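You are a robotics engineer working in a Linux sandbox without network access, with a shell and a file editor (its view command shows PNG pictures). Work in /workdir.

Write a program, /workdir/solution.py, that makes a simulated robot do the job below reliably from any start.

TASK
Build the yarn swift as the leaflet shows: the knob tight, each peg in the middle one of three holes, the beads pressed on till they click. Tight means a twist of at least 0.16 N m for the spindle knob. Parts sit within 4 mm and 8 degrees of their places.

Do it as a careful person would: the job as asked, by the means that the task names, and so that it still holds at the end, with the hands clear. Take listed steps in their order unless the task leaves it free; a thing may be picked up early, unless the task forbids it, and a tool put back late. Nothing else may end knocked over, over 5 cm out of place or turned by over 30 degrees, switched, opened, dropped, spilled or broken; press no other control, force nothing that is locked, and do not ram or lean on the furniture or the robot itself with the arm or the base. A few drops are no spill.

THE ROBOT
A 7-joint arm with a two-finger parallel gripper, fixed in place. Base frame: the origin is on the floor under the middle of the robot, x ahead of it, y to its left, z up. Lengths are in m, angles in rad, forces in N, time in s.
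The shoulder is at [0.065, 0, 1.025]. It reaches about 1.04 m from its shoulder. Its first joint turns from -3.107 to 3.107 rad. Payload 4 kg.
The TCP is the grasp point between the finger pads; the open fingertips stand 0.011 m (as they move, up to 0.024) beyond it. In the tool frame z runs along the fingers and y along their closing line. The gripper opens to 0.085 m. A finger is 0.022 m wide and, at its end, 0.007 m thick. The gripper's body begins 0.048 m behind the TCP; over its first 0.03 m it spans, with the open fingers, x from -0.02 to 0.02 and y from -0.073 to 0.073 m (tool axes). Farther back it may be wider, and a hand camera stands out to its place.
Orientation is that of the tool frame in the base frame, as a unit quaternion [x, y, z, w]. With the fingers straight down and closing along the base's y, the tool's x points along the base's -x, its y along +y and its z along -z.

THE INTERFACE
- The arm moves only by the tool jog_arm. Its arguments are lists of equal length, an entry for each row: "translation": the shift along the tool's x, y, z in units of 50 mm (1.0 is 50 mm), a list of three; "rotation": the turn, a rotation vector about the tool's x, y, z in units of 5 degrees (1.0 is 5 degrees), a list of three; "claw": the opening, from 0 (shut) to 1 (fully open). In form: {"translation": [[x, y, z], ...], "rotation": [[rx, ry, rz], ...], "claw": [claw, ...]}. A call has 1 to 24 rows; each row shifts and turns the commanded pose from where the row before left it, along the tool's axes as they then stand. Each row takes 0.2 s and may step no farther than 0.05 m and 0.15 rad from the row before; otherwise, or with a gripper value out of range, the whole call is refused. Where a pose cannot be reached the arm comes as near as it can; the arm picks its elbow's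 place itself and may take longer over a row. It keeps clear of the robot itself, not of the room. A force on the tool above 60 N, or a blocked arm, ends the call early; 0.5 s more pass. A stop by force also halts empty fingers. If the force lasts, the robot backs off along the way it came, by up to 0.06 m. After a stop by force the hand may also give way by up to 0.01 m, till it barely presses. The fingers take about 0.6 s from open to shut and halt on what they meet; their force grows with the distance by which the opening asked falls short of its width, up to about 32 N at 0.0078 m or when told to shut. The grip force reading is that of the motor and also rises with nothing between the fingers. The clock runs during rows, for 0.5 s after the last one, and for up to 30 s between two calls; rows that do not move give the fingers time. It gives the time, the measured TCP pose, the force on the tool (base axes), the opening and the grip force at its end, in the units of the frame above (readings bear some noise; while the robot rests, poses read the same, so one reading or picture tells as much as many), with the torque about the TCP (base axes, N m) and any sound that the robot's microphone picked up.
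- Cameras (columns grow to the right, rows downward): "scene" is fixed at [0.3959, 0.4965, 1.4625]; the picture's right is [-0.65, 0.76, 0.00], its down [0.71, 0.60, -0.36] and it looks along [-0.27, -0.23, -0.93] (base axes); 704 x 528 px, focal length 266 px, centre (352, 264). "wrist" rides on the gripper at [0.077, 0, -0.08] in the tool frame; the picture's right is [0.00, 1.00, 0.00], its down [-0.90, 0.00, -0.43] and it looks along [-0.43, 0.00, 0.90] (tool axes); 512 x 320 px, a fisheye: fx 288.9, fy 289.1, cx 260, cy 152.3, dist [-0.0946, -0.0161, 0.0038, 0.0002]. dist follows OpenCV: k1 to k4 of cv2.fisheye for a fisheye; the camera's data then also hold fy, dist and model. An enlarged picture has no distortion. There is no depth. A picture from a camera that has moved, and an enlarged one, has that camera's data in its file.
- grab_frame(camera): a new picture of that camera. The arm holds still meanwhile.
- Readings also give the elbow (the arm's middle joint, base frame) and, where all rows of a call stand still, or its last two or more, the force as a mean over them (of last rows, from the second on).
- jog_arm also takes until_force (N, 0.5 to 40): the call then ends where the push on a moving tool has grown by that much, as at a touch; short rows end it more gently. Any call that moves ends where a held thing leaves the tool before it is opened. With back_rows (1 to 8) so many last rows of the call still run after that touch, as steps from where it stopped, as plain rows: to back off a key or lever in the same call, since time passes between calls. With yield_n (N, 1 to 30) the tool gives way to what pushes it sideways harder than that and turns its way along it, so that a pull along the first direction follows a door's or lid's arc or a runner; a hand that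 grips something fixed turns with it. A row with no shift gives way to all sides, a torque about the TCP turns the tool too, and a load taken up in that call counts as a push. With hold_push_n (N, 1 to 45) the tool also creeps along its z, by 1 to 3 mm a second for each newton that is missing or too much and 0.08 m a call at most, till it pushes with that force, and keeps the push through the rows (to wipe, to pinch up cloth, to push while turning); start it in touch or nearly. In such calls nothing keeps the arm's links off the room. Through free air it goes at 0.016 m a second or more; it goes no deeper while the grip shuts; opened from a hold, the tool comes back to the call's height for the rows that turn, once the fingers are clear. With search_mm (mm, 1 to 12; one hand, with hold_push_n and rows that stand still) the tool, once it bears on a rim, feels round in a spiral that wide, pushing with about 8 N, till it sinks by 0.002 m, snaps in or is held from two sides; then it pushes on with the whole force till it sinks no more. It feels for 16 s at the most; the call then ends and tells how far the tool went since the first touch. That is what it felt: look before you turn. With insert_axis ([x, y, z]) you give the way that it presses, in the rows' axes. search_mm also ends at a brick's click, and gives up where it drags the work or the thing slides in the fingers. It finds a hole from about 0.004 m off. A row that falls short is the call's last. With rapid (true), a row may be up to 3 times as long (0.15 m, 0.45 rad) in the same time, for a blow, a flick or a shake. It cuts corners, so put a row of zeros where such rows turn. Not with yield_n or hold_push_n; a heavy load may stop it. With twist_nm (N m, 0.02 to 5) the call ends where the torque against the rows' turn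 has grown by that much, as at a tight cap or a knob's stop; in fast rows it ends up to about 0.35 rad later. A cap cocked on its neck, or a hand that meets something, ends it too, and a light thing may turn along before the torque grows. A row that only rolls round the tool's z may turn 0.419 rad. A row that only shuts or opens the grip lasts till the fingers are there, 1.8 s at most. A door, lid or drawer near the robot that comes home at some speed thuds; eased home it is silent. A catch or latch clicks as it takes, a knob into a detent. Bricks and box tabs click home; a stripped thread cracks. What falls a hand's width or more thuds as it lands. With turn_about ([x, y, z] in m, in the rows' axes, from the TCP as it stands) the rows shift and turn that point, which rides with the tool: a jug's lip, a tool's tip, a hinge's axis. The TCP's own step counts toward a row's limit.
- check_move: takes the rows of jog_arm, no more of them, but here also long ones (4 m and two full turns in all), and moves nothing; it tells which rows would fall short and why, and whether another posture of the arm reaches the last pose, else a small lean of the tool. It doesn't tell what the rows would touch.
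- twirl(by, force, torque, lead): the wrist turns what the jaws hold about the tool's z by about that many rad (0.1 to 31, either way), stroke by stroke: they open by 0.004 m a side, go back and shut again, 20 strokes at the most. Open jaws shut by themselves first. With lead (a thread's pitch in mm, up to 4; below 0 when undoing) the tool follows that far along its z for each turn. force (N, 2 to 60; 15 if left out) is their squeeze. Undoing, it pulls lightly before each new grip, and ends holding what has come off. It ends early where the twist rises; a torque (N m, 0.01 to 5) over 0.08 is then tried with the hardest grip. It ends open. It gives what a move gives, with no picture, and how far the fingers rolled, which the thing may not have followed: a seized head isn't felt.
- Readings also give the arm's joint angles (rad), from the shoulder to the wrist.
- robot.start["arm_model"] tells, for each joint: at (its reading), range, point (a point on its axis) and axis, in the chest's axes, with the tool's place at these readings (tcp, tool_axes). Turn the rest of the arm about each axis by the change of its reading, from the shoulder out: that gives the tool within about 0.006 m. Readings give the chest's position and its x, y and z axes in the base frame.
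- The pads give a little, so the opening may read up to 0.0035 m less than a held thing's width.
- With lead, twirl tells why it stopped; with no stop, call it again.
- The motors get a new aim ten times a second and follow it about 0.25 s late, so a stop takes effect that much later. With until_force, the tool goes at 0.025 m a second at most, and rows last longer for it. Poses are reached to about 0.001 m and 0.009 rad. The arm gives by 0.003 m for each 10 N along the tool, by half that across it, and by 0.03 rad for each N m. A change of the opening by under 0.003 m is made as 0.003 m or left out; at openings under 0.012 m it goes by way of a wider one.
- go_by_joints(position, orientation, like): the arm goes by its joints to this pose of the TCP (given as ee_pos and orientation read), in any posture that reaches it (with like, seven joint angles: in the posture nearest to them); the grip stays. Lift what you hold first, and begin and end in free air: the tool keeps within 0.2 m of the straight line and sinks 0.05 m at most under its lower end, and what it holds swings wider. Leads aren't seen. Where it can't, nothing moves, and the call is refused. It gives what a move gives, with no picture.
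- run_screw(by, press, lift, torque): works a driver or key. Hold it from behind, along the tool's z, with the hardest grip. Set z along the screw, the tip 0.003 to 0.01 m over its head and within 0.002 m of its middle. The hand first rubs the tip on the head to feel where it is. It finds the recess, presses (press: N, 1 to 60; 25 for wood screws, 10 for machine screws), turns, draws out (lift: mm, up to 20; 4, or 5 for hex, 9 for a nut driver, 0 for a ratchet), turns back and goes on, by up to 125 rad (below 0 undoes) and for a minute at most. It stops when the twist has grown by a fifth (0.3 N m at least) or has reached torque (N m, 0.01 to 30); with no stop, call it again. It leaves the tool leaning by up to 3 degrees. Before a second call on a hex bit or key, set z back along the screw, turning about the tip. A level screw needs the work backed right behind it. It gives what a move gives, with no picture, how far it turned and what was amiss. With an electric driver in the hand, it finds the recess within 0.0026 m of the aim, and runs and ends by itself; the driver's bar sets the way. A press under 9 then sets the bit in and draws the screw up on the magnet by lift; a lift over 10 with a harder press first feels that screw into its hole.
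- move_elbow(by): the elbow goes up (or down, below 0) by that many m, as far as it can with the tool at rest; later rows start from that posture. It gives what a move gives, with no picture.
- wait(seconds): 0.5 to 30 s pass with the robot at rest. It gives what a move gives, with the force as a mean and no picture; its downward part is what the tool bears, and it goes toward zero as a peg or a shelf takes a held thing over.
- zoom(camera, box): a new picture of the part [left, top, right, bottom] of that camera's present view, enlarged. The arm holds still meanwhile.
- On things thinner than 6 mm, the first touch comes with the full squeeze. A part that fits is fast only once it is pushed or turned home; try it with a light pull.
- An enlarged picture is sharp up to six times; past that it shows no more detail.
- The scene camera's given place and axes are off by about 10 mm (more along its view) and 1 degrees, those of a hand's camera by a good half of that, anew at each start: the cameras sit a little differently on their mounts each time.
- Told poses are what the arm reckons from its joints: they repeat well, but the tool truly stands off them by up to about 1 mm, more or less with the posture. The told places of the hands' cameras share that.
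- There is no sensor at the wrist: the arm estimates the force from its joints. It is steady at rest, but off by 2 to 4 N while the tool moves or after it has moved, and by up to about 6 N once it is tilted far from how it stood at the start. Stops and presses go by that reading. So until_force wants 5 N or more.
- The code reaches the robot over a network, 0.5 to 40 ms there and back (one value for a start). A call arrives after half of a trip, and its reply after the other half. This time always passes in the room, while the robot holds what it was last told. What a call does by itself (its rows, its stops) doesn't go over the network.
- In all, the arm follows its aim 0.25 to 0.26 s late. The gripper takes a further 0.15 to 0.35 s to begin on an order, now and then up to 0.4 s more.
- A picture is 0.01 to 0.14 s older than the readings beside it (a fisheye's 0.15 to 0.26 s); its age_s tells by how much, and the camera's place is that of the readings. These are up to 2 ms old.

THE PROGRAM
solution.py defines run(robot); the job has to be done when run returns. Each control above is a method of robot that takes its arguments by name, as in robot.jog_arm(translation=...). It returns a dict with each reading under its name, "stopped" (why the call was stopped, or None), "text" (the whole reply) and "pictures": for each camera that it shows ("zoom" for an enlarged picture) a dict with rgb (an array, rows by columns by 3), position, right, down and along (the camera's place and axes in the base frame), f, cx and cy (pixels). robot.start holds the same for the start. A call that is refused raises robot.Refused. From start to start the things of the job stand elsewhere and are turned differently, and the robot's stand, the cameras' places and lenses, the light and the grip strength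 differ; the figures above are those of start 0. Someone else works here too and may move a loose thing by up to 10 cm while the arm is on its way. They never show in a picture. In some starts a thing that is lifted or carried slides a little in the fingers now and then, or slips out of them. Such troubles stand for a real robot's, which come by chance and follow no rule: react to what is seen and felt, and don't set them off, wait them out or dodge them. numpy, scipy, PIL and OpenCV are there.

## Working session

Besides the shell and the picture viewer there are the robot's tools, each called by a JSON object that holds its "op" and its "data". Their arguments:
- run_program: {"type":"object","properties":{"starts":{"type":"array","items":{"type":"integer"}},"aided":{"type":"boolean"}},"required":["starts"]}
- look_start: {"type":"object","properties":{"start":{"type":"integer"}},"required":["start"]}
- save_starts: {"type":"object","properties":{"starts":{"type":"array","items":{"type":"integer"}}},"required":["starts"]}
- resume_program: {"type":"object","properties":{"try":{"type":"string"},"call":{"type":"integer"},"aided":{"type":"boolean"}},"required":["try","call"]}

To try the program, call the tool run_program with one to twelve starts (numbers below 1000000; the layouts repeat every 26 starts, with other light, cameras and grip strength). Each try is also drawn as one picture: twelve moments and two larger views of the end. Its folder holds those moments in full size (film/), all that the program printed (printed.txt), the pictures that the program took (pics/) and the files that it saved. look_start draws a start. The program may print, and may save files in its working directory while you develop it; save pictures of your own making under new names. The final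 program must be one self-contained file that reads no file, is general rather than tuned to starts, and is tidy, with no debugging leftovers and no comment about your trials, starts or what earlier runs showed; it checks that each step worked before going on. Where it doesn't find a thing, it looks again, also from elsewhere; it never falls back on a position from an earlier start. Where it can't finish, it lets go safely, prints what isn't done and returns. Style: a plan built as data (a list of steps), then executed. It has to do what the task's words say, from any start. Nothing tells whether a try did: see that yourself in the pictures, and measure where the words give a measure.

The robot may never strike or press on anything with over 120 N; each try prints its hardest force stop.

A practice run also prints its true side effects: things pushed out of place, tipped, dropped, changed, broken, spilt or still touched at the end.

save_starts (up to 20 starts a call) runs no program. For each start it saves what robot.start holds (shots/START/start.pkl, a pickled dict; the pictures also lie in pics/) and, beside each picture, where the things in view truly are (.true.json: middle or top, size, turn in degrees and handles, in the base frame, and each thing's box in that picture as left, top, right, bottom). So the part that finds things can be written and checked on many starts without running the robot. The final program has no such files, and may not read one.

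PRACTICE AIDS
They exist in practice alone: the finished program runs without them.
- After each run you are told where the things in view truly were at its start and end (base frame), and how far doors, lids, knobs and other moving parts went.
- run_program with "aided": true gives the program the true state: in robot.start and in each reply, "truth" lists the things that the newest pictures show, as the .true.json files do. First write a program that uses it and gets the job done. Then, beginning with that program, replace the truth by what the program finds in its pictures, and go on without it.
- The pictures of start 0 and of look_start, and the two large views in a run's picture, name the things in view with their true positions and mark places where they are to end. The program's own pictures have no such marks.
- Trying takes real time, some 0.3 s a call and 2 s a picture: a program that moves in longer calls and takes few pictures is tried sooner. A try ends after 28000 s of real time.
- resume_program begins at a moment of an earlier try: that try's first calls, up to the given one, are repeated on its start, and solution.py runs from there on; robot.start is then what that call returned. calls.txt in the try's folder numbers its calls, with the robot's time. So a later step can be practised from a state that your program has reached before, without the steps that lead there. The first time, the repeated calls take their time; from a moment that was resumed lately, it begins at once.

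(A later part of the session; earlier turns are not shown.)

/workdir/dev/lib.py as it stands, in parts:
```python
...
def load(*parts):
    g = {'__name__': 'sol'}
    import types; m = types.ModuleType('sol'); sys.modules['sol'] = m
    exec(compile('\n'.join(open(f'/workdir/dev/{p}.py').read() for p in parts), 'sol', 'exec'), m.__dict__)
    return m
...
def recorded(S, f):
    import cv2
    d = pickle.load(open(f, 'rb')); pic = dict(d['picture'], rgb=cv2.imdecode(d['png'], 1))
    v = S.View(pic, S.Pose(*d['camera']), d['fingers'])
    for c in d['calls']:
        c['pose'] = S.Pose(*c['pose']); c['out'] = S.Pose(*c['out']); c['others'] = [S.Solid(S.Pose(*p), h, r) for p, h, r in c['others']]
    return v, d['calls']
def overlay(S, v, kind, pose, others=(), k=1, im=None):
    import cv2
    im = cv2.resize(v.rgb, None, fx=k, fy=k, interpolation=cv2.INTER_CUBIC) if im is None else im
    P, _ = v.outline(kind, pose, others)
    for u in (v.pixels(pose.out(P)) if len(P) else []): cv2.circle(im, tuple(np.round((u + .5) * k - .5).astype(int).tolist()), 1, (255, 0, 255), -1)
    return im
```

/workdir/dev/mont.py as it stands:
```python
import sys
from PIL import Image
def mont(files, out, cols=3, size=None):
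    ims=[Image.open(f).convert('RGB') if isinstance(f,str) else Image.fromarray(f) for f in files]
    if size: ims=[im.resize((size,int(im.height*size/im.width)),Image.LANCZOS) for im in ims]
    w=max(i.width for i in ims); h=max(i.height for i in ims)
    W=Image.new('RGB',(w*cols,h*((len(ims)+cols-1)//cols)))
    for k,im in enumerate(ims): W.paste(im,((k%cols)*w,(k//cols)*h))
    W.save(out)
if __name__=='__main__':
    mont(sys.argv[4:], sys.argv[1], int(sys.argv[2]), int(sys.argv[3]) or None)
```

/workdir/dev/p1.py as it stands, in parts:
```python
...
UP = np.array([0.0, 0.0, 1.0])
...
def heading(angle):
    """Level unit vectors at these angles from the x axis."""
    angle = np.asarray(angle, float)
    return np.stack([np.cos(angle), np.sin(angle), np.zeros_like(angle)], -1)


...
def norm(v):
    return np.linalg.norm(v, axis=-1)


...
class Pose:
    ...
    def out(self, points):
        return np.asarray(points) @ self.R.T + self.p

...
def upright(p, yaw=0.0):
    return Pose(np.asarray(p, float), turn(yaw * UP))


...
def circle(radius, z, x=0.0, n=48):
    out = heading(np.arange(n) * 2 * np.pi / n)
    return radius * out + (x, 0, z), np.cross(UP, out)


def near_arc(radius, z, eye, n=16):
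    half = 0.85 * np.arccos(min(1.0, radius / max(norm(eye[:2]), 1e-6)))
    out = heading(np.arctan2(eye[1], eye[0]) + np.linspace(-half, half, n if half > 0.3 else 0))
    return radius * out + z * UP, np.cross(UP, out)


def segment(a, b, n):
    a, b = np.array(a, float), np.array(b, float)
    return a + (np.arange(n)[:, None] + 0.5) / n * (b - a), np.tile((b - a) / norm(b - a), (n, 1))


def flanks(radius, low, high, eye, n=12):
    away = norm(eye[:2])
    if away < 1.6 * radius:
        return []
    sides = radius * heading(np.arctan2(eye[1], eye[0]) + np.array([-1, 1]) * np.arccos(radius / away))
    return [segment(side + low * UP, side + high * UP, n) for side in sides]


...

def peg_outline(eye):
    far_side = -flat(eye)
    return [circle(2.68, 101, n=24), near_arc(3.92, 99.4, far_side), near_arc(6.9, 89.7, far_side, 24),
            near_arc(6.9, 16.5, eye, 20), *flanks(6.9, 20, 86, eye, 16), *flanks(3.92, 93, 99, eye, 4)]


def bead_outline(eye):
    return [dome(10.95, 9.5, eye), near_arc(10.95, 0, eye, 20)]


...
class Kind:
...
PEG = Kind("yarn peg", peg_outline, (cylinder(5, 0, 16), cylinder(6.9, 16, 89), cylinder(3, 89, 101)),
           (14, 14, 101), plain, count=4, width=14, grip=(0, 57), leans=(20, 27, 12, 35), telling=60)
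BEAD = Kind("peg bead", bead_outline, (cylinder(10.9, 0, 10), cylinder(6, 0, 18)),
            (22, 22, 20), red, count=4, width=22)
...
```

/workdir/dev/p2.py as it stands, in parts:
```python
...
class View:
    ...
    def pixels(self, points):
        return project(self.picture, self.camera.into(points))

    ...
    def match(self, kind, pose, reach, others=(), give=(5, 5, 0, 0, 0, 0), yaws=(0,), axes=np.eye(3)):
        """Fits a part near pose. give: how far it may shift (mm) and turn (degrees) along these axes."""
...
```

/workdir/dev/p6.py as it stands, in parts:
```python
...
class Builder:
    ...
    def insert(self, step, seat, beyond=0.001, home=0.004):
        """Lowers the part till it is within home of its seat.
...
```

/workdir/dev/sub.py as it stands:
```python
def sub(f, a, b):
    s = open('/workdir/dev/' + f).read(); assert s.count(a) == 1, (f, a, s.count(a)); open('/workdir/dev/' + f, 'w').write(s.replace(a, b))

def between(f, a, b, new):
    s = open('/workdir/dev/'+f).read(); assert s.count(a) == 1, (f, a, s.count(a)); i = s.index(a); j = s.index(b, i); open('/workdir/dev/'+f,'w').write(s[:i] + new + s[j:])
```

```bash
cd /workdir; cat > /tmp/an.py <<'EOF'
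import re,glob,sys
for name,z0 in (('yarn peg',.857),('yarn rest disc',.829),('peg bead',.912)):
  print(name)
  for f in sorted(glob.glob('runs/041_start*/log.txt')):
    L=open(f).read().splitlines(); last=None; out=[]
    for l in L:
        m=re.match(r'\s+v(\d+) %s q([\d.]+) n\d+ at \[([^\]]*)\] d \[([^\]]*)\] rot \[([^\]]*)\]'%name,l)
        if m and float(m[3].split()[2])>95 and (name!='peg bead' or float(m[3].split()[2])>175): last=m
        if 'DROP '+name in l:
            t=l.split(); i=t.index('z')
            out.append('q%s dz%+.1f err%+.1f'%(last[2],float(last[4].split()[2]),(float(t[i+1])-z0)*1000-float(t[t.index('est')+1])))
    print(' ',f[9:17],' | '.join(out))
EOF
python3 /tmp/an.py; cat dev/t17.py | head -40
```

```text
yarn peg
  start10/ q0.75 dz+1.1 err-0.7 | q0.74 dz+1.5 err-0.4 | q0.76 dz+0.5 err+0.7 | q0.80 dz+1.3 err-0.6
  start11/ q0.75 dz-0.1 err+1.2 | q0.72 dz+0.6 err-0.5 | q0.77 dz+0.2 err+0.0 | q0.79 dz+0.6 err-0.2
  start12/ 
  start2/l q0.71 dz+0.4 err-0.3 | q0.73 dz-0.1 err+0.5 | q0.74 dz-0.0 err+0.9 | q0.78 dz+1.0 err-0.7
  start4/l q0.90 dz+1.8 err-1.0 | q0.79 dz+2.4 err-1.7 | q0.81 dz+2.4 err-1.5 | q0.73 dz+0.4 err+0.0
  start5/l q0.75 dz+1.2 err+0.6 | q0.85 dz+1.0 err-0.5 | q0.80 dz+0.5 err-0.5 | q0.78 dz+0.4 err-0.1
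  start8/l q0.76 dz-0.1 err+0.2 | q0.76 dz-0.3 err+0.5 | q0.76 dz-0.4 err+0.5 | q0.72 dz-0.3 err+0.7
  start9/l q0.76 dz+0.4 err-0.9 | q0.79 dz-0.3 err+0.0 | q0.76 dz+0.2 err+0.7 | q0.81 dz+0.6 err-0.1
yarn rest disc
import sys; sys.path.insert(0,'/workdir/dev')
from lib import *
import glob, re, dataclasses, cv2
S = load('p1','p2','p3','p4','p5')
def kind(r, top=2.72, pin=3.97):
    def o(eye):
        far = -S.flat(eye)
        return [S.circle(top, 101, n=24), S.near_arc(pin, 99.4, far), S.near_arc(r, 89.7, far, 24), S.near_arc(r, 16.5, eye, 20), *S.flanks(r, 20, 86, eye, 16), *S.flanks(pin, 93, 99, eye, 4)]
    return dataclasses.replace(S.PEG, outline=o)
items=[]
for d in sorted(glob.glob('/workdir/runs/035_start[23789]')):
    L=open(d+'/log.txt').read()
    for m in re.finditer(r'v(\d+) yarn peg q[^\n]* 10\d\.[\d ]*\] d.*?DROP yarn peg true z ([\d.]+) tilt \d+ est ([-\d.]+)', L, re.S):
        items.append((d+'/v%03d.pkl'%int(m.group(1)), float(m.group(2))*1000-857.2-float(m.group(3))))
ims=[]
for name,k in [('7',kind(7)),('6.9',kind(6.9,2.68,3.92)),('6.8',kind(6.8,2.65,3.87))]:
    out=[]
    for f,bias in items:
        v,calls=recorded(S,f); c=calls[0]
        m=v.match(k,c['pose'],c['reach'],c['others'],c['give'],c['yaws'],c['axes'])
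        out.append((bias-(m.pose.p[2]-c['out'].p[2])*1000, m.quality, bias-(c['pose'].p[2]-c['out'].p[2])*1000))
        if name=='7' and len(ims)<2: ims.append(overlay(S,v,k,m.pose,k=2))
    out=np.array(out); print(name,len(out),out.mean(0),out.std(0))
cv2.imwrite('/tmp/m.jpg',np.hstack([i[200:900,300:750] for i in ims])[...,::-1])Traceback (most recent call last):
  File "/tmp/an.py", line 11, in <module>
    out.append('q%s dz%+.1f err%+.1f'%(last[2],float(last[4].split()[2]),(float(t[i+1])-z0)*1000-float(t[t.index('est')+1])))
                                       ~~~~^^^
TypeError: 'NoneType' object is not subscriptable
```

```bash
cd /workdir; cat > /tmp/an.py <<'EOF'
import re,glob,sys
for name,z0,zmin in (('yarn rest disc',.829,150),('peg bead',.911,175)):
  print(name)
  for f in sorted(glob.glob('runs/041_start*/log.txt')):
    L=open(f).read().splitlines(); last=None; out=[]
    for l in L:
        m=re.match(r'\s+v(\d+) %s q([\d.]+) n\d+ at \[([^\]]*)\] d \[([^\]]*)\] rot \[([^\]]*)\]'%name,l)
        if m and float(m[3].split()[2])>zmin: last=m
        if 'DROP '+name in l and last:
            t=l.split(); i=t.index('z')
            out.append('q%s dz%+.1f err%+.1f'%(last[2],float(last[4].split()[2]),(float(t[i+1])-z0)*1000-float(t[t.index('est')+1]))); last=None
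    print(' ',f[9:17],' | '.join(out))
EOF
python3 /tmp/an.py; python3 dev/mont.py /tmp/m.jpg 3 600 runs/041_start5/v141.jpg runs/041_start2/v159.jpg runs/041_start10/v157.jpg runs/041_start2/v134.jpg runs/041_start2/v191.jpg runs/041_start2/v174.jpg
```

```text
yarn rest disc
  start10/ q0.90 dz+0.9 err-0.4 | q0.97 dz+0.4 err+0.0 | q0.97 dz+0.4 err-0.5 | q0.97 dz+0.3 err-0.6
  start11/ q0.96 dz+0.2 err-0.1 | q0.94 dz+0.5 err-0.6 | q0.93 dz+0.5 err-0.5 | q1.00 dz+0.3 err+0.0
  start12/ 
  start2/l q0.96 dz-0.1 err+0.2 | q0.97 dz+0.0 err+0.2 | q0.99 dz+0.1 err-0.3 | q0.96 dz+0.0 err-0.2
  start4/l 
  start5/l q0.95 dz+0.5 err-0.9 | q0.96 dz+0.1 err-0.2 | q1.00 dz+0.3 err-0.4 | q0.92 dz+0.5 err-0.7
  start8/l q0.95 dz+0.1 err+0.1 | q0.92 dz-0.2 err+0.2 | q0.93 dz-0.1 err+0.0 | q0.92 dz+0.1 err-0.1
  start9/l q0.94 dz+0.6 err-1.0 | q0.89 dz+1.4 err-0.8 | q0.94 dz+1.9 err-0.1 | q0.97 dz+1.3 err-0.8
peg bead
  start10/ q0.93 dz-0.7 err-160.7 | q0.84 dz-0.2 err-161.5 | q0.93 dz+0.5 err-161.1 | q0.98 dz-0.2 err-1.6
  start11/ q0.83 dz+0.8 err-161.2 | q0.88 dz-0.1 err-161.6 | q0.96 dz+1.3 err-160.9 | q1.00 dz+1.6 err-2.5
  start12/ 
  start2/l q0.88 dz-0.2 err-160.8 | q0.93 dz-0.6 err-160.9 | q0.91 dz-0.5 err-161.2 | q0.94 dz-0.0 err-1.3
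  start4/l 
  start5/l q0.91 dz+0.0 err-161.1 | q0.82 dz-0.2 err-161.3 | q0.95 dz-0.1 err-158.7 | q0.93 dz+0.6 err-160.8
  start8/l q0.93 dz+0.8 err-1.4 | q0.83 dz-0.4 err-2.1 | q0.92 dz+0.3 err+0.1 | q0.83 dz+0.6 err-2.4
  start9/l q0.93 dz+1.9 err-161.0 | q0.94 dz+0.8 err-2.4 | q0.93 dz+2.1 err-1.8 | q0.92 dz+1.8 err-0.2
```

View /tmp/m.jpg

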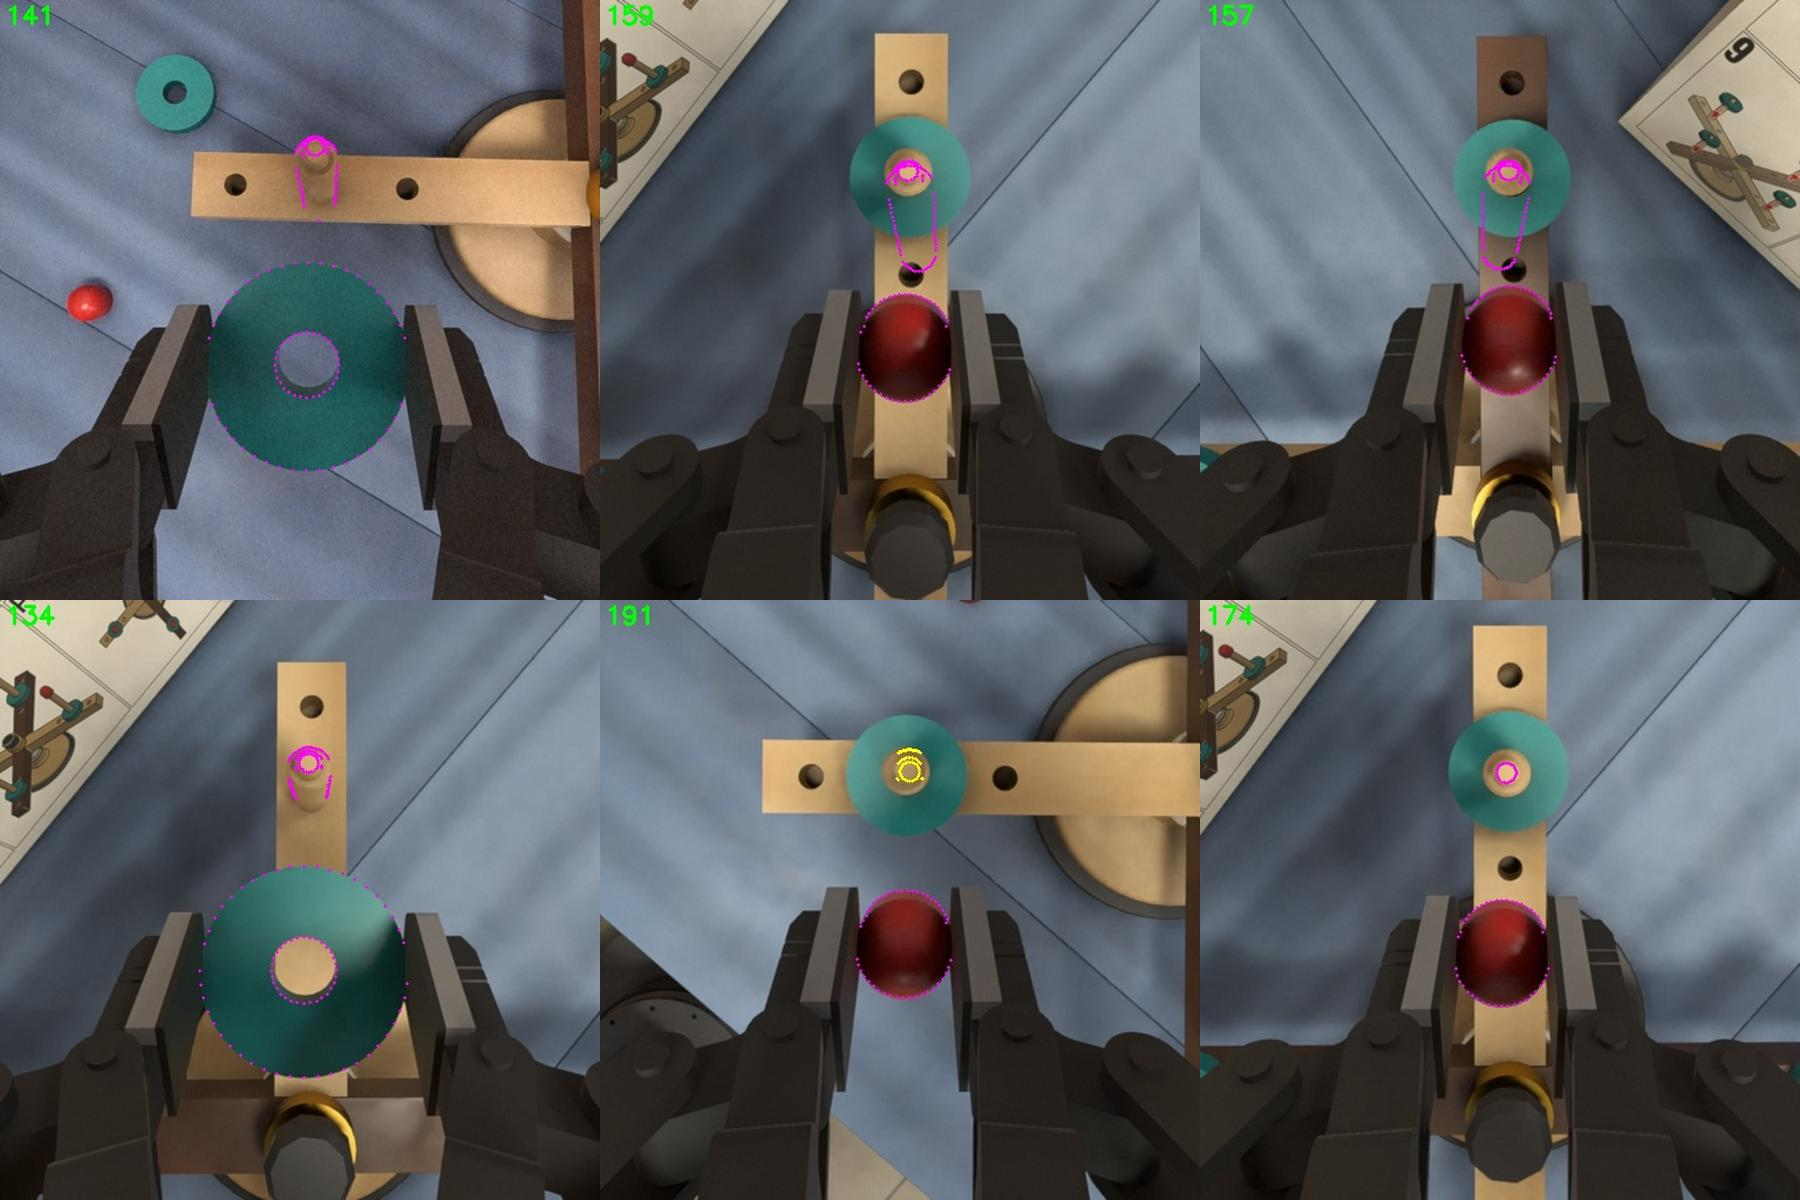

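```bash
cd /workdir; d=runs/041_start4; ls $d/pics/*wrist.png | tail -18 | tr '\n' ' '; python3 dev/mont.py /tmp/m.jpg 4 500 $(ls $d/pics/*wrist.png | tail -17 | head -16); cat dev/lib.py
```

```text
runs/041_start4/pics/646_wrist.png runs/041_start4/pics/652_wrist.png runs/041_start4/pics/655_wrist.png runs/041_start4/pics/660_wrist.png runs/041_start4/pics/665_wrist.png runs/041_start4/pics/672_wrist.png runs/041_start4/pics/675_wrist.png runs/041_start4/pics/679_wrist.png runs/041_start4/pics/682_wrist.png runs/041_start4/pics/687_wrist.png runs/041_start4/pics/693_wrist.png runs/041_start4/pics/698_wrist.png runs/041_start4/pics/703_wrist.png runs/041_start4/pics/706_wrist.png runs/041_start4/pics/710_wrist.png runs/041_start4/pics/713_wrist.png runs/041_start4/pics/716_wrist.png runs/041_start4/pics/721_wrist.png import sys, pickle, numpy as np
sys.path.insert(0, '/workdir/dev')
from mont import mont
def load(*parts):
    g = {'__name__': 'sol'}
    import types; m = types.ModuleType('sol'); sys.modules['sol'] = m
    exec(compile('\n'.join(open(f'/workdir/dev/{p}.py').read() for p in parts), 'sol', 'exec'), m.__dict__)
    return m
np.set_printoptions(precision=2, suppress=True, linewidth=170)
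def survey(S, s):
    d = pickle.load(open(f'/workdir/data/s{s}.pkl', 'rb')); views = []; truth = []
    for v in d['views']:
        balls = np.vstack([S.finger_balls(v['width']), S.BODY_BALLS[:4]]); balls[:, :3] = S.Pose(v['p'], v['R']).out(balls[:, :3])
        views.append(S.View(v['pic'], S.told_pose(v['pic']), balls))
        for t in v['truth']:
            if not any(u['name'] == t['name'] and np.linalg.norm(np.subtract(u['centre'], t['centre'])) < .005 for u in truth): truth.append(t)
    return d, views, truth
def recorded(S, f):
    import cv2
    d = pickle.load(open(f, 'rb')); pic = dict(d['picture'], rgb=cv2.imdecode(d['png'], 1))
    v = S.View(pic, S.Pose(*d['camera']), d['fingers'])
    for c in d['calls']:
        c['pose'] = S.Pose(*c['pose']); c['out'] = S.Pose(*c['out']); c['others'] = [S.Solid(S.Pose(*p), h, r) for p, h, r in c['others']]
    return v, d['calls']
def overlay(S, v, kind, pose, others=(), k=1, im=None):
    import cv2
    im = cv2.resize(v.rgb, None, fx=k, fy=k, interpolation=cv2.INTER_CUBIC) if im is None else im
    P, _ = v.outline(kind, pose, others)
    for u in (v.pixels(pose.out(P)) if len(P) else []): cv2.circle(im, tuple(np.round((u + .5) * k - .5).astype(int).tolist()), 1, (255, 0, 255), -1)
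    return im
```

View /tmp/m.jpg

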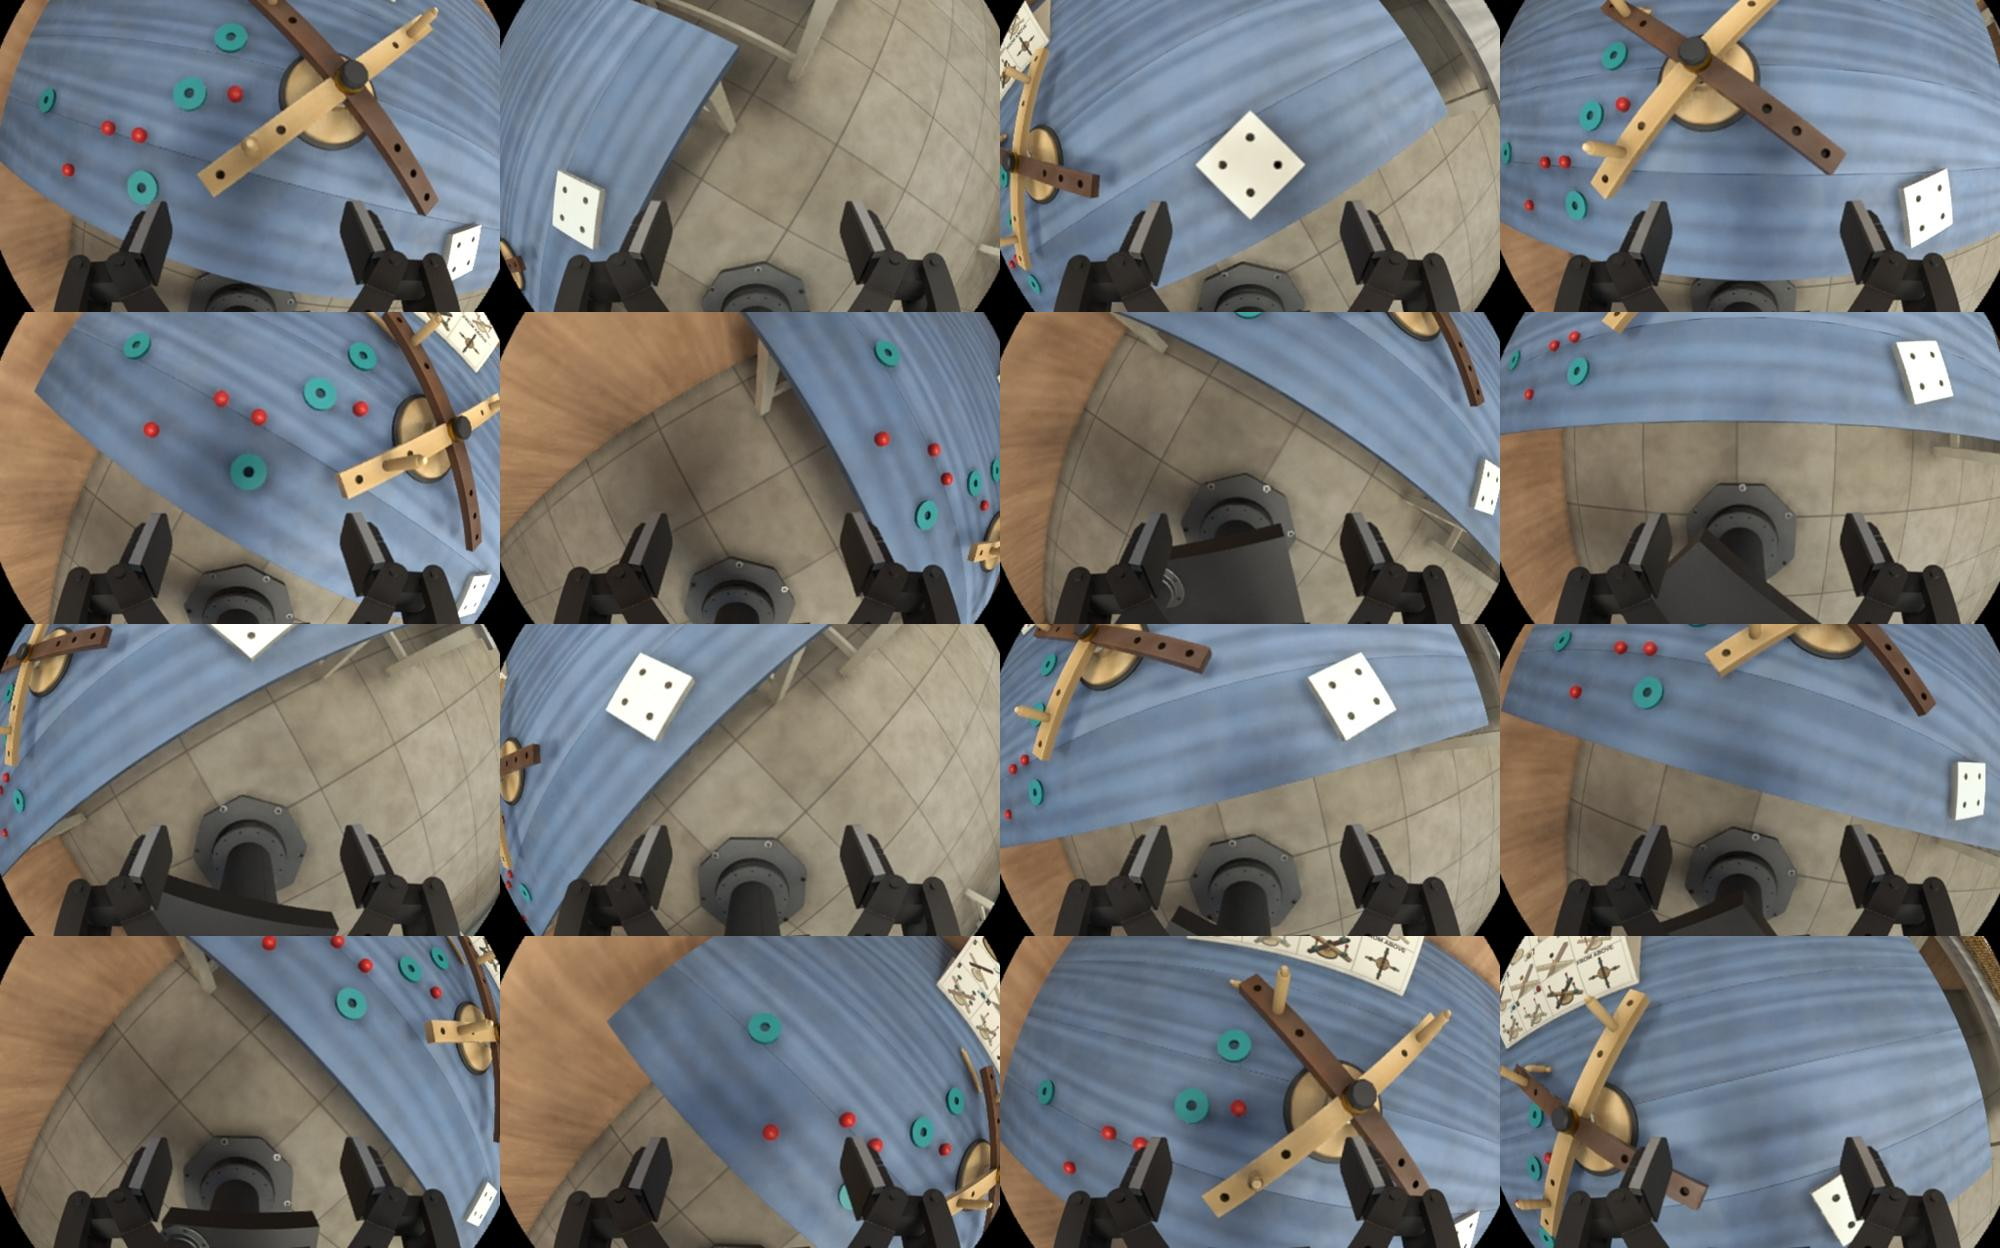

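```bash
cd /workdir; for f in $(grep -l "slipped" runs/*/log.txt); do echo "## $f"; grep -B5 -A9 "slipped" $f | sed 's/ el \[.*q \[[^]]*\]//' | cut -c1-170 | head -16; done; ls -d runs/*/log.txt | wc -l; grep -l "== disc 1" runs/*/log.txt | wc -l
```

```text
## runs/014_start1/log.txt
   t171.1 [428.9 624.9  85.6] F [-2.5  1.9 -1.5] M [-0.16, -0.24, -0.29] w59.2  
   v56 yarn rest disc q0.99 n80 at [429.57 627.35   1.39] d [-0.15 -0.5   1.39] rot [0. 0. 0.]
   t172.6 [427.5 624.5  66.8] F [-1.9  0.6  0.2] M [-0.22, -0.2, -0.3] w59.2  
   t175.3 [427.8 624.2  25.1] F [-1.4  1.5 -0.4] M [-0.38, -0.13, -0.2] w59.2  
   t177.0 [427.8 624.   26.3] F [-1.3  1.1 -0.1] M [-0.32, -0.09, -0.13] w46.4  
make room round the base: the part slipped out of the fingers; trying again
   t181.0 [427.6 624.8  55.7] F [-3.1  1.3 -0.5] M [-0.22, -0.32, -0.31] w0.0  
   t187.9 [476.4 494.6 216.2] F [-2.8  0.   0.5] M [-0.08, -0.24, -0.34] w85.1  
   t188.9 [476.7 494.7 216.5] F [-2.8  0.1  0.4] M [-0.09, -0.24, -0.34] w85.1  
   t190.1 [476.7 494.8 216.5] F [-2.7  0.   0.4] M [-0.1, -0.22, -0.33] w85.1  
   v57 yarn rest disc q1.00 n80 at [430.19 626.5    1.67] d [-0.31 -3.    1.67] rot [0. 0. 0.]
   t192.0 [476.7 494.7 216.5] F [-2.8  0.   0.5] M [-0.08, -0.23, -0.33] w20.8  
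   t193.2 [501.  514.2 141.9] F [-1.7 -1.7  0.6] M [0.1, -0.07, -0.02] w20.8  
   t194.2 [500.6 513.8 141.5] F [-1.3 -1.5  0.8] M [0.11, 0.0, -0.08] w20.8  
   v58 base q0.92 n187 at [503.61 516.23   0.22] d [-0.82  0.    0.22] rot [0. 0. 0.]
## runs/014_start6/log.txt
   t696.9 [245.3 365.9  86.6] F [ 0.1  0.5 -0.3] M [-0.26, -0.18, 0.04] w41.6  
   v186 dark arm q0.99 n223 at [219.65 388.62  -0.24] d [-0.04 -0.55 -0.24] rot [0.   0.   0.08]
   t698.4 [243.7 364.9  68. ] F [-0.2  0.7 -0.6] M [-0.22, -0.05, 0.21] w41.6  
   t701.1 [244.  364.8  26.2] F [-0.5  0.3  0.1] M [-0.09, -0.21, 0.08] w41.6  
   t702.7 [243.9 364.6  26.1] F [0.9 1.3 0. ] M [-0.34, -0.08, 0.11] w30.1  
dark arm across it, notch down: the part slipped out of the fingers; trying again
   t707.0 [244.5 364.6  60.4] F [ 1.   0.6 -1.4] M [-0.12, 0.09, 0.07] w0.0  
   t709.9 [219.3 315.3 264.8] F [ 0.   0.5 -0.3] M [0.12, -0.11, -0.13] w84.8  
   t710.9 [219.3 315.4 264.3] F [ 0.   0.3 -0.3] M [0.13, -0.1, -0.1] w84.8  
   t712.0 [219.3 315.4 264.4] F [ 0.   0.4 -0.2] M [0.13, -0.08, -0.1] w84.8  
   v187 dark arm q0.92 n420 at [221.22 390.73   0.22] d [  7.69 -11.17   0.22] rot [0. 0. 0.]
   v187 dark arm q0.92 n420 at [221.22 390.73   0.22] d [-7.55  3.18  0.22] rot [0. 0. 0.]
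   t715.7 [259.8 354.1 201.5] F [ 1.9  1.1 -1.1] M [-0.15, -0.05, 0.25] w84.8  
   t716.7 [259.6 354.  201.8] F [ 2.   1.1 -1.2] M [-0.16, -0.06, 0.25] w84.8  
   t718.7 [259.  353.8 201.4] F [ 0.6  1.3 -1.3] M [-0.13, -0.16, 0.13] w41.6  
## runs/035_start3/log.txt
   v59 dark arm q1.00 n254 at [453.08 101.89  -0.39] d [-0.24 -0.07 -0.39] rot [ 0.    0.   -0.01]
   t477.2 [429.  126.1  68.1] F [0.4 0.5 1.7] w40.9  
   t480.0 [428.5 126.2  26.1] F [ 0.4 -0.8  2.4] w40.9  
   t481.1 [428.5 126.4  27.3] F [ 0.1 -0.4  2.3] w30.1  
   t482.8 [429.6 125.4  60. ] F [1.8 0.1 0.5] w30.1  
dark arm across it, notch down: the part slipped out of the fingers
== dark arm across it, notch down  t=484
   t486.8 [435.6 123.7 119.1] F [2.6 0.8 2.8] w0.0  
   t491.4 [390.9 111.1 245.8] F [ 0.  -1.3  2.3] w0.0  
   t493.9 [381.6 107.7 274.5] F [ 1.8 -1.1  1.7] w0.0  
   t495.4 [381.6 107.7 274.5] F [ 1.8 -1.1  1.6] w85.1  
   t496.5 [381.6 107.7 274.5] F [ 1.8 -1.1  1.7] w85.1  
   t497.6 [381.6 107.7 274.5] F [ 1.6 -1.1  1.6] w85.1  
   v60 dark arm q0.98 n420 at [456.61  98.81  -0.52] d [ 2.9  -7.47 -0.52] rot [ 0.   0.  -0.3]
   v60 dark arm q0.98 n420 at [456.61  98.81  -0.52] d [-9.68  5.1  -0.52] rot [ 0.   0.  -0.3]
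## runs/041_start5/log.txt
   v146 yarn rest disc q1.00 n80 at [265.94 647.59   0.98] d [-0.1  -0.16  0.98] rot [0. 0. 0.]
   t1174.4 [261.4 647.7  66.4] F [-1.3 -1.8  1.9] w59.2  
   t1177.1 [261.1 647.9  24.8] F [-1.  -0.9  2.9] w59.2  
   t1179.0 [261.1 647.9  25.2] F [-1.  -0.9  2.9] w46.4  
   t1180.7 [261.4 647.4  58.7] F [-1.2 -1.2 -0.2] w46.4  
disc 4 over its peg: the part slipped out of the fingers
== disc 4 over its peg  t=1182
   t1184.7 [265.9 655.8 146.6] F [-0.7 -0.2  1.6] w0.0  
   t1186.8 [257.5 638.  197. ] F [-0.6 -0.4  0.8] w0.0  
   t1190.2 [245.5 612.8 268.1] F [-0.3 -1.6  0.9] w0.0  
   t1191.8 [245.6 612.8 268.1] F [-0.3 -1.5  0.9] w84.8  
   t1192.8 [245.6 612.8 268.1] F [-0.3 -1.5  0.9] w84.8  
   t1193.9 [245.6 612.8 268.1] F [-0.3 -1.5  0.9] w84.8  
   v147 yarn rest disc q1.00 n80 at [265.38 663.97   1.73] d [-0.12 -2.53  1.73] rot [0. 0. 0.]
   t1198.1 [209.1 628.9 232.1] F [-0.5 -2.5  1.3] w84.8  
41
18
```

```bash
cd /workdir; cat > /tmp/ed2.py <<'EOF'
import sys; sys.path.insert(0,'/workdir/dev')
from sub import *
f='p1.py'
sub(f,'''def segment(a, b, n):''','''def far_arc(radius, z, eye, n=24):
    """The part of a top rim that stands out against what lies behind it."""
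    half = np.pi - np.arccos(min(1.0, radius / max(norm(eye[:2]), 1e-6)))
    out = heading(np.arctan2(-eye[1], -eye[0]) + 0.9 * np.linspace(-half, half, n))
    return radius * out + z * UP, np.cross(UP, out)


def segment(a, b, n):''')
between(f,'def peg_outline(eye):','def bead_outline','''def peg_top_outline(eye):
    return [circle(2.72, 101, n=24), far_arc(3.97, 99.4, eye, 16), far_arc(7, 89.7, eye),
            *flanks(3.97, 93, 99, eye, 4), *flanks(7, 74, 86, eye, 4)]


def peg_outline(eye):
    return [*peg_top_outline(eye), *flanks(7, 20, 72, eye), near_arc(7, 16.5, eye, 20), *flanks(5, 2, 14, eye, 4)]


''')
sub(f,'''BEAD = Kind(''','''PEG_TOP = replace(PEG, outline=peg_top_outline)
BEAD = Kind(''')
EOF
python3 /tmp/ed2.py; cat > dev/t18.py <<'EOF'
import sys; sys.path.insert(0,'/workdir/dev')
from lib import *
import glob, re, dataclasses, cv2
S = load('p1','p2','p3','p4','p5')
from collections import defaultdict
res=defaultdict(list); ims=[]
for d in sorted(glob.glob('/workdir/runs/041_start*')):
    L=open(d+'/log.txt').read()
    for no in sorted(set(int(x) for x in re.findall(r'v(\d+) yarn peg q', L))):
        v,calls=recorded(S,d+'/v%03d.pkl'%no)
        for c in calls:
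            if c['kind']!='yarn peg': continue
            g=tuple(c['give']); tag={(3,3,0,1,1,0):'carrier',(5,2,3,1,5,0):'hold',(3,3,5,1,1,0):'sees',(5,5,3,0,0,0):'sight'}.get(g,str(g))
            if tag=='sight' and c['reach']>.01: tag='close'
            if c['q']<.33 and tag!='carrier': 
                m=v.match(S.PEG,c['pose'],c['reach'],c['others'],c['give'],c['yaws'],c['axes']); res[tag+' absent'].append((c['q'],m.quality,m.count,0,0,0)); continue
            if tag=='carrier':
                top=c['pose'].out([0,0,.101]); start=S.upright(top-.101*S.UP)
                m=v.match(S.PEG_TOP,start,c['reach'],c['others'],(3,3,0,0,0,0))
                dd=(m.pose.out([0,0,.101])-c['out'].out([0,0,.101]))*1000
                res[tag].append((c['q'],m.quality,m.count,*dd))
                if m.quality<.7 or np.hypot(*dd[:2])>.4: print(d[-7:],no,'q %.2f -> %.2f n%d'%(c['q'],m.quality,m.count),dd); ims.append((v,m))
            else:
                m=v.match(S.PEG,c['pose'],c['reach'],c['others'],c['give'],c['yaws'],c['axes'])
                res[tag].append((c['q'],m.quality,m.count,(c['out'].p[2]-c['pose'].p[2])*1000,(m.pose.p[2]-c['pose'].p[2])*1000,np.hypot(*(m.pose.p-c['out'].p)[:2])*1000))
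for k,r in res.items():
    r=np.array(r); print(k,len(r),'\n  min',r.min(0),'\n  mean',r.mean(0),'\n  max',r.max(0))
out=[]
for v,m in ims[:12]:
    im=overlay(S,v,S.PEG_TOP,m.pose,k=4); u=(v.pixels(m.pose.out([0,0,.1]))*4).astype(int); out.append(cv2.getRectSubPix(im,(400,400),(float(u[0]),float(u[1]))))
out+= [np.zeros((400,400,3),np.uint8)]*(-len(out)%4)
if out: cv2.imwrite('/tmp/m.jpg',np.vstack([np.hstack(out[i:i+4]) for i in range(0,len(out),4)])[...,::-1])
EOF
time python3 dev/t18.py
```

```text
start10 122 q 0.76 -> 0.61 n80 [ 0.01 -0.07 -0.  ]
start10 181 q 0.67 -> 0.68 n72 [-0.04 -0.02  0.03]
start11 115 q 0.78 -> 0.40 n80 [13.48  3.05 -0.  ]
start11 169 q 0.56 -> 0.86 n72 [-1.18  0.61  0.  ]
_start2 134 q 0.58 -> 0.60 n80 [0.02 0.07 0.02]
_start2 191 q 0.50 -> 0.77 n64 [-1.23  0.56 -0.01]
_start2 200 q 0.65 -> 0.65 n72 [-0.    0.03  0.05]
_start5 141 q 0.58 -> 0.62 n80 [-0.52 -1.78  0.  ]
_start5 174 q 0.45 -> 0.78 n72 [ 0.48 -3.46  0.25]
_start5 189 q 0.41 -> 0.79 n72 [ 0.16 -3.83  0.35]
_start5 204 q 0.45 -> 0.79 n72 [-1.23 -3.92  0.47]
_start5 219 q 0.42 -> 0.78 n72 [-1.01 -3.6   0.36]
_start5 234 q 0.41 -> 0.79 n72 [ 0.38 -3.95  0.4 ]
_start5 249 q 0.43 -> 0.79 n72 [-0.76 -4.14  0.5 ]
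_start5 263 q 0.50 -> 0.75 n72 [ 0.18 -2.13  0.04]
_start5 278 q 0.42 -> 0.75 n72 [-0.59 -3.67  0.29]
_start8 106 q 0.76 -> 0.69 n80 [-0.02 -0.01  0.01]
_start8 118 q 0.69 -> 0.66 n80 [0.02 0.01 0.01]
sight 44 
  min [ 0.66  0.68 97.    1.29 -2.57  0.24] 
  mean [  0.9    0.91 103.61   4.13   0.01   1.04] 
  max [  0.99   0.99 104.     9.58   5.32   2.82]
close 28 
  min [  0.46   0.75 104.     1.68  -0.82   0.4 ] 
  mean [  0.8    0.87 104.     2.8   -0.04   0.61] 
  max [  0.94   0.95 104.     7.17   0.77   0.73]
hold 28 
  min [ 0.71  0.69 91.   -0.43 -1.79  0.08] 
  mean [ 0.77  0.77 98.32  0.6  -0.8   0.31] 
  max [  0.9    0.91 108.     2.43   0.98   0.54]
sees 85 
  min [ 0.39  0.37 72.   -8.27 -3.43  0.11] 
  mean [ 0.81  0.82 99.69  3.37  0.97  1.45] 
  max [  0.94   0.95 104.    11.01  13.28  12.99]
carrier 57 
  min [ 0.41  0.4  64.   -1.23 -4.14 -0.52] 
  mean [ 0.77  0.8  75.79  0.14 -0.47  0.03] 
  max [ 1.    0.99 80.   13.48  3.05  0.5 ]
sees absent 4 
  min [ 0.03  0.03 92.    0.    0.    0.  ] 
  mean [  0.11   0.09 101.     0.     0.     0.  ] 
  max [  0.22   0.16 104.     0.     0.     0.  ]
sight absent 41 
  min [0. 0. 0. 0. 0. 0.] 
  mean [ 0.07  0.07 73.9   0.    0.    0.  ] 
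  max [  0.3   0.3 104.    0.    0.    0. ]
(5, 5, 3, 0, 0, np.int64(8)) 2 
  min [  0.37   0.38 103.    -2.39  -8.15   2.79] 
  mean [  0.38   0.39 107.5   -2.19  -7.66   3.15] 
  max [  0.39   0.4  112.    -1.99  -7.16   3.51]
real	0m23.071s
user	0m20.917s
sys	0m1.305s
```

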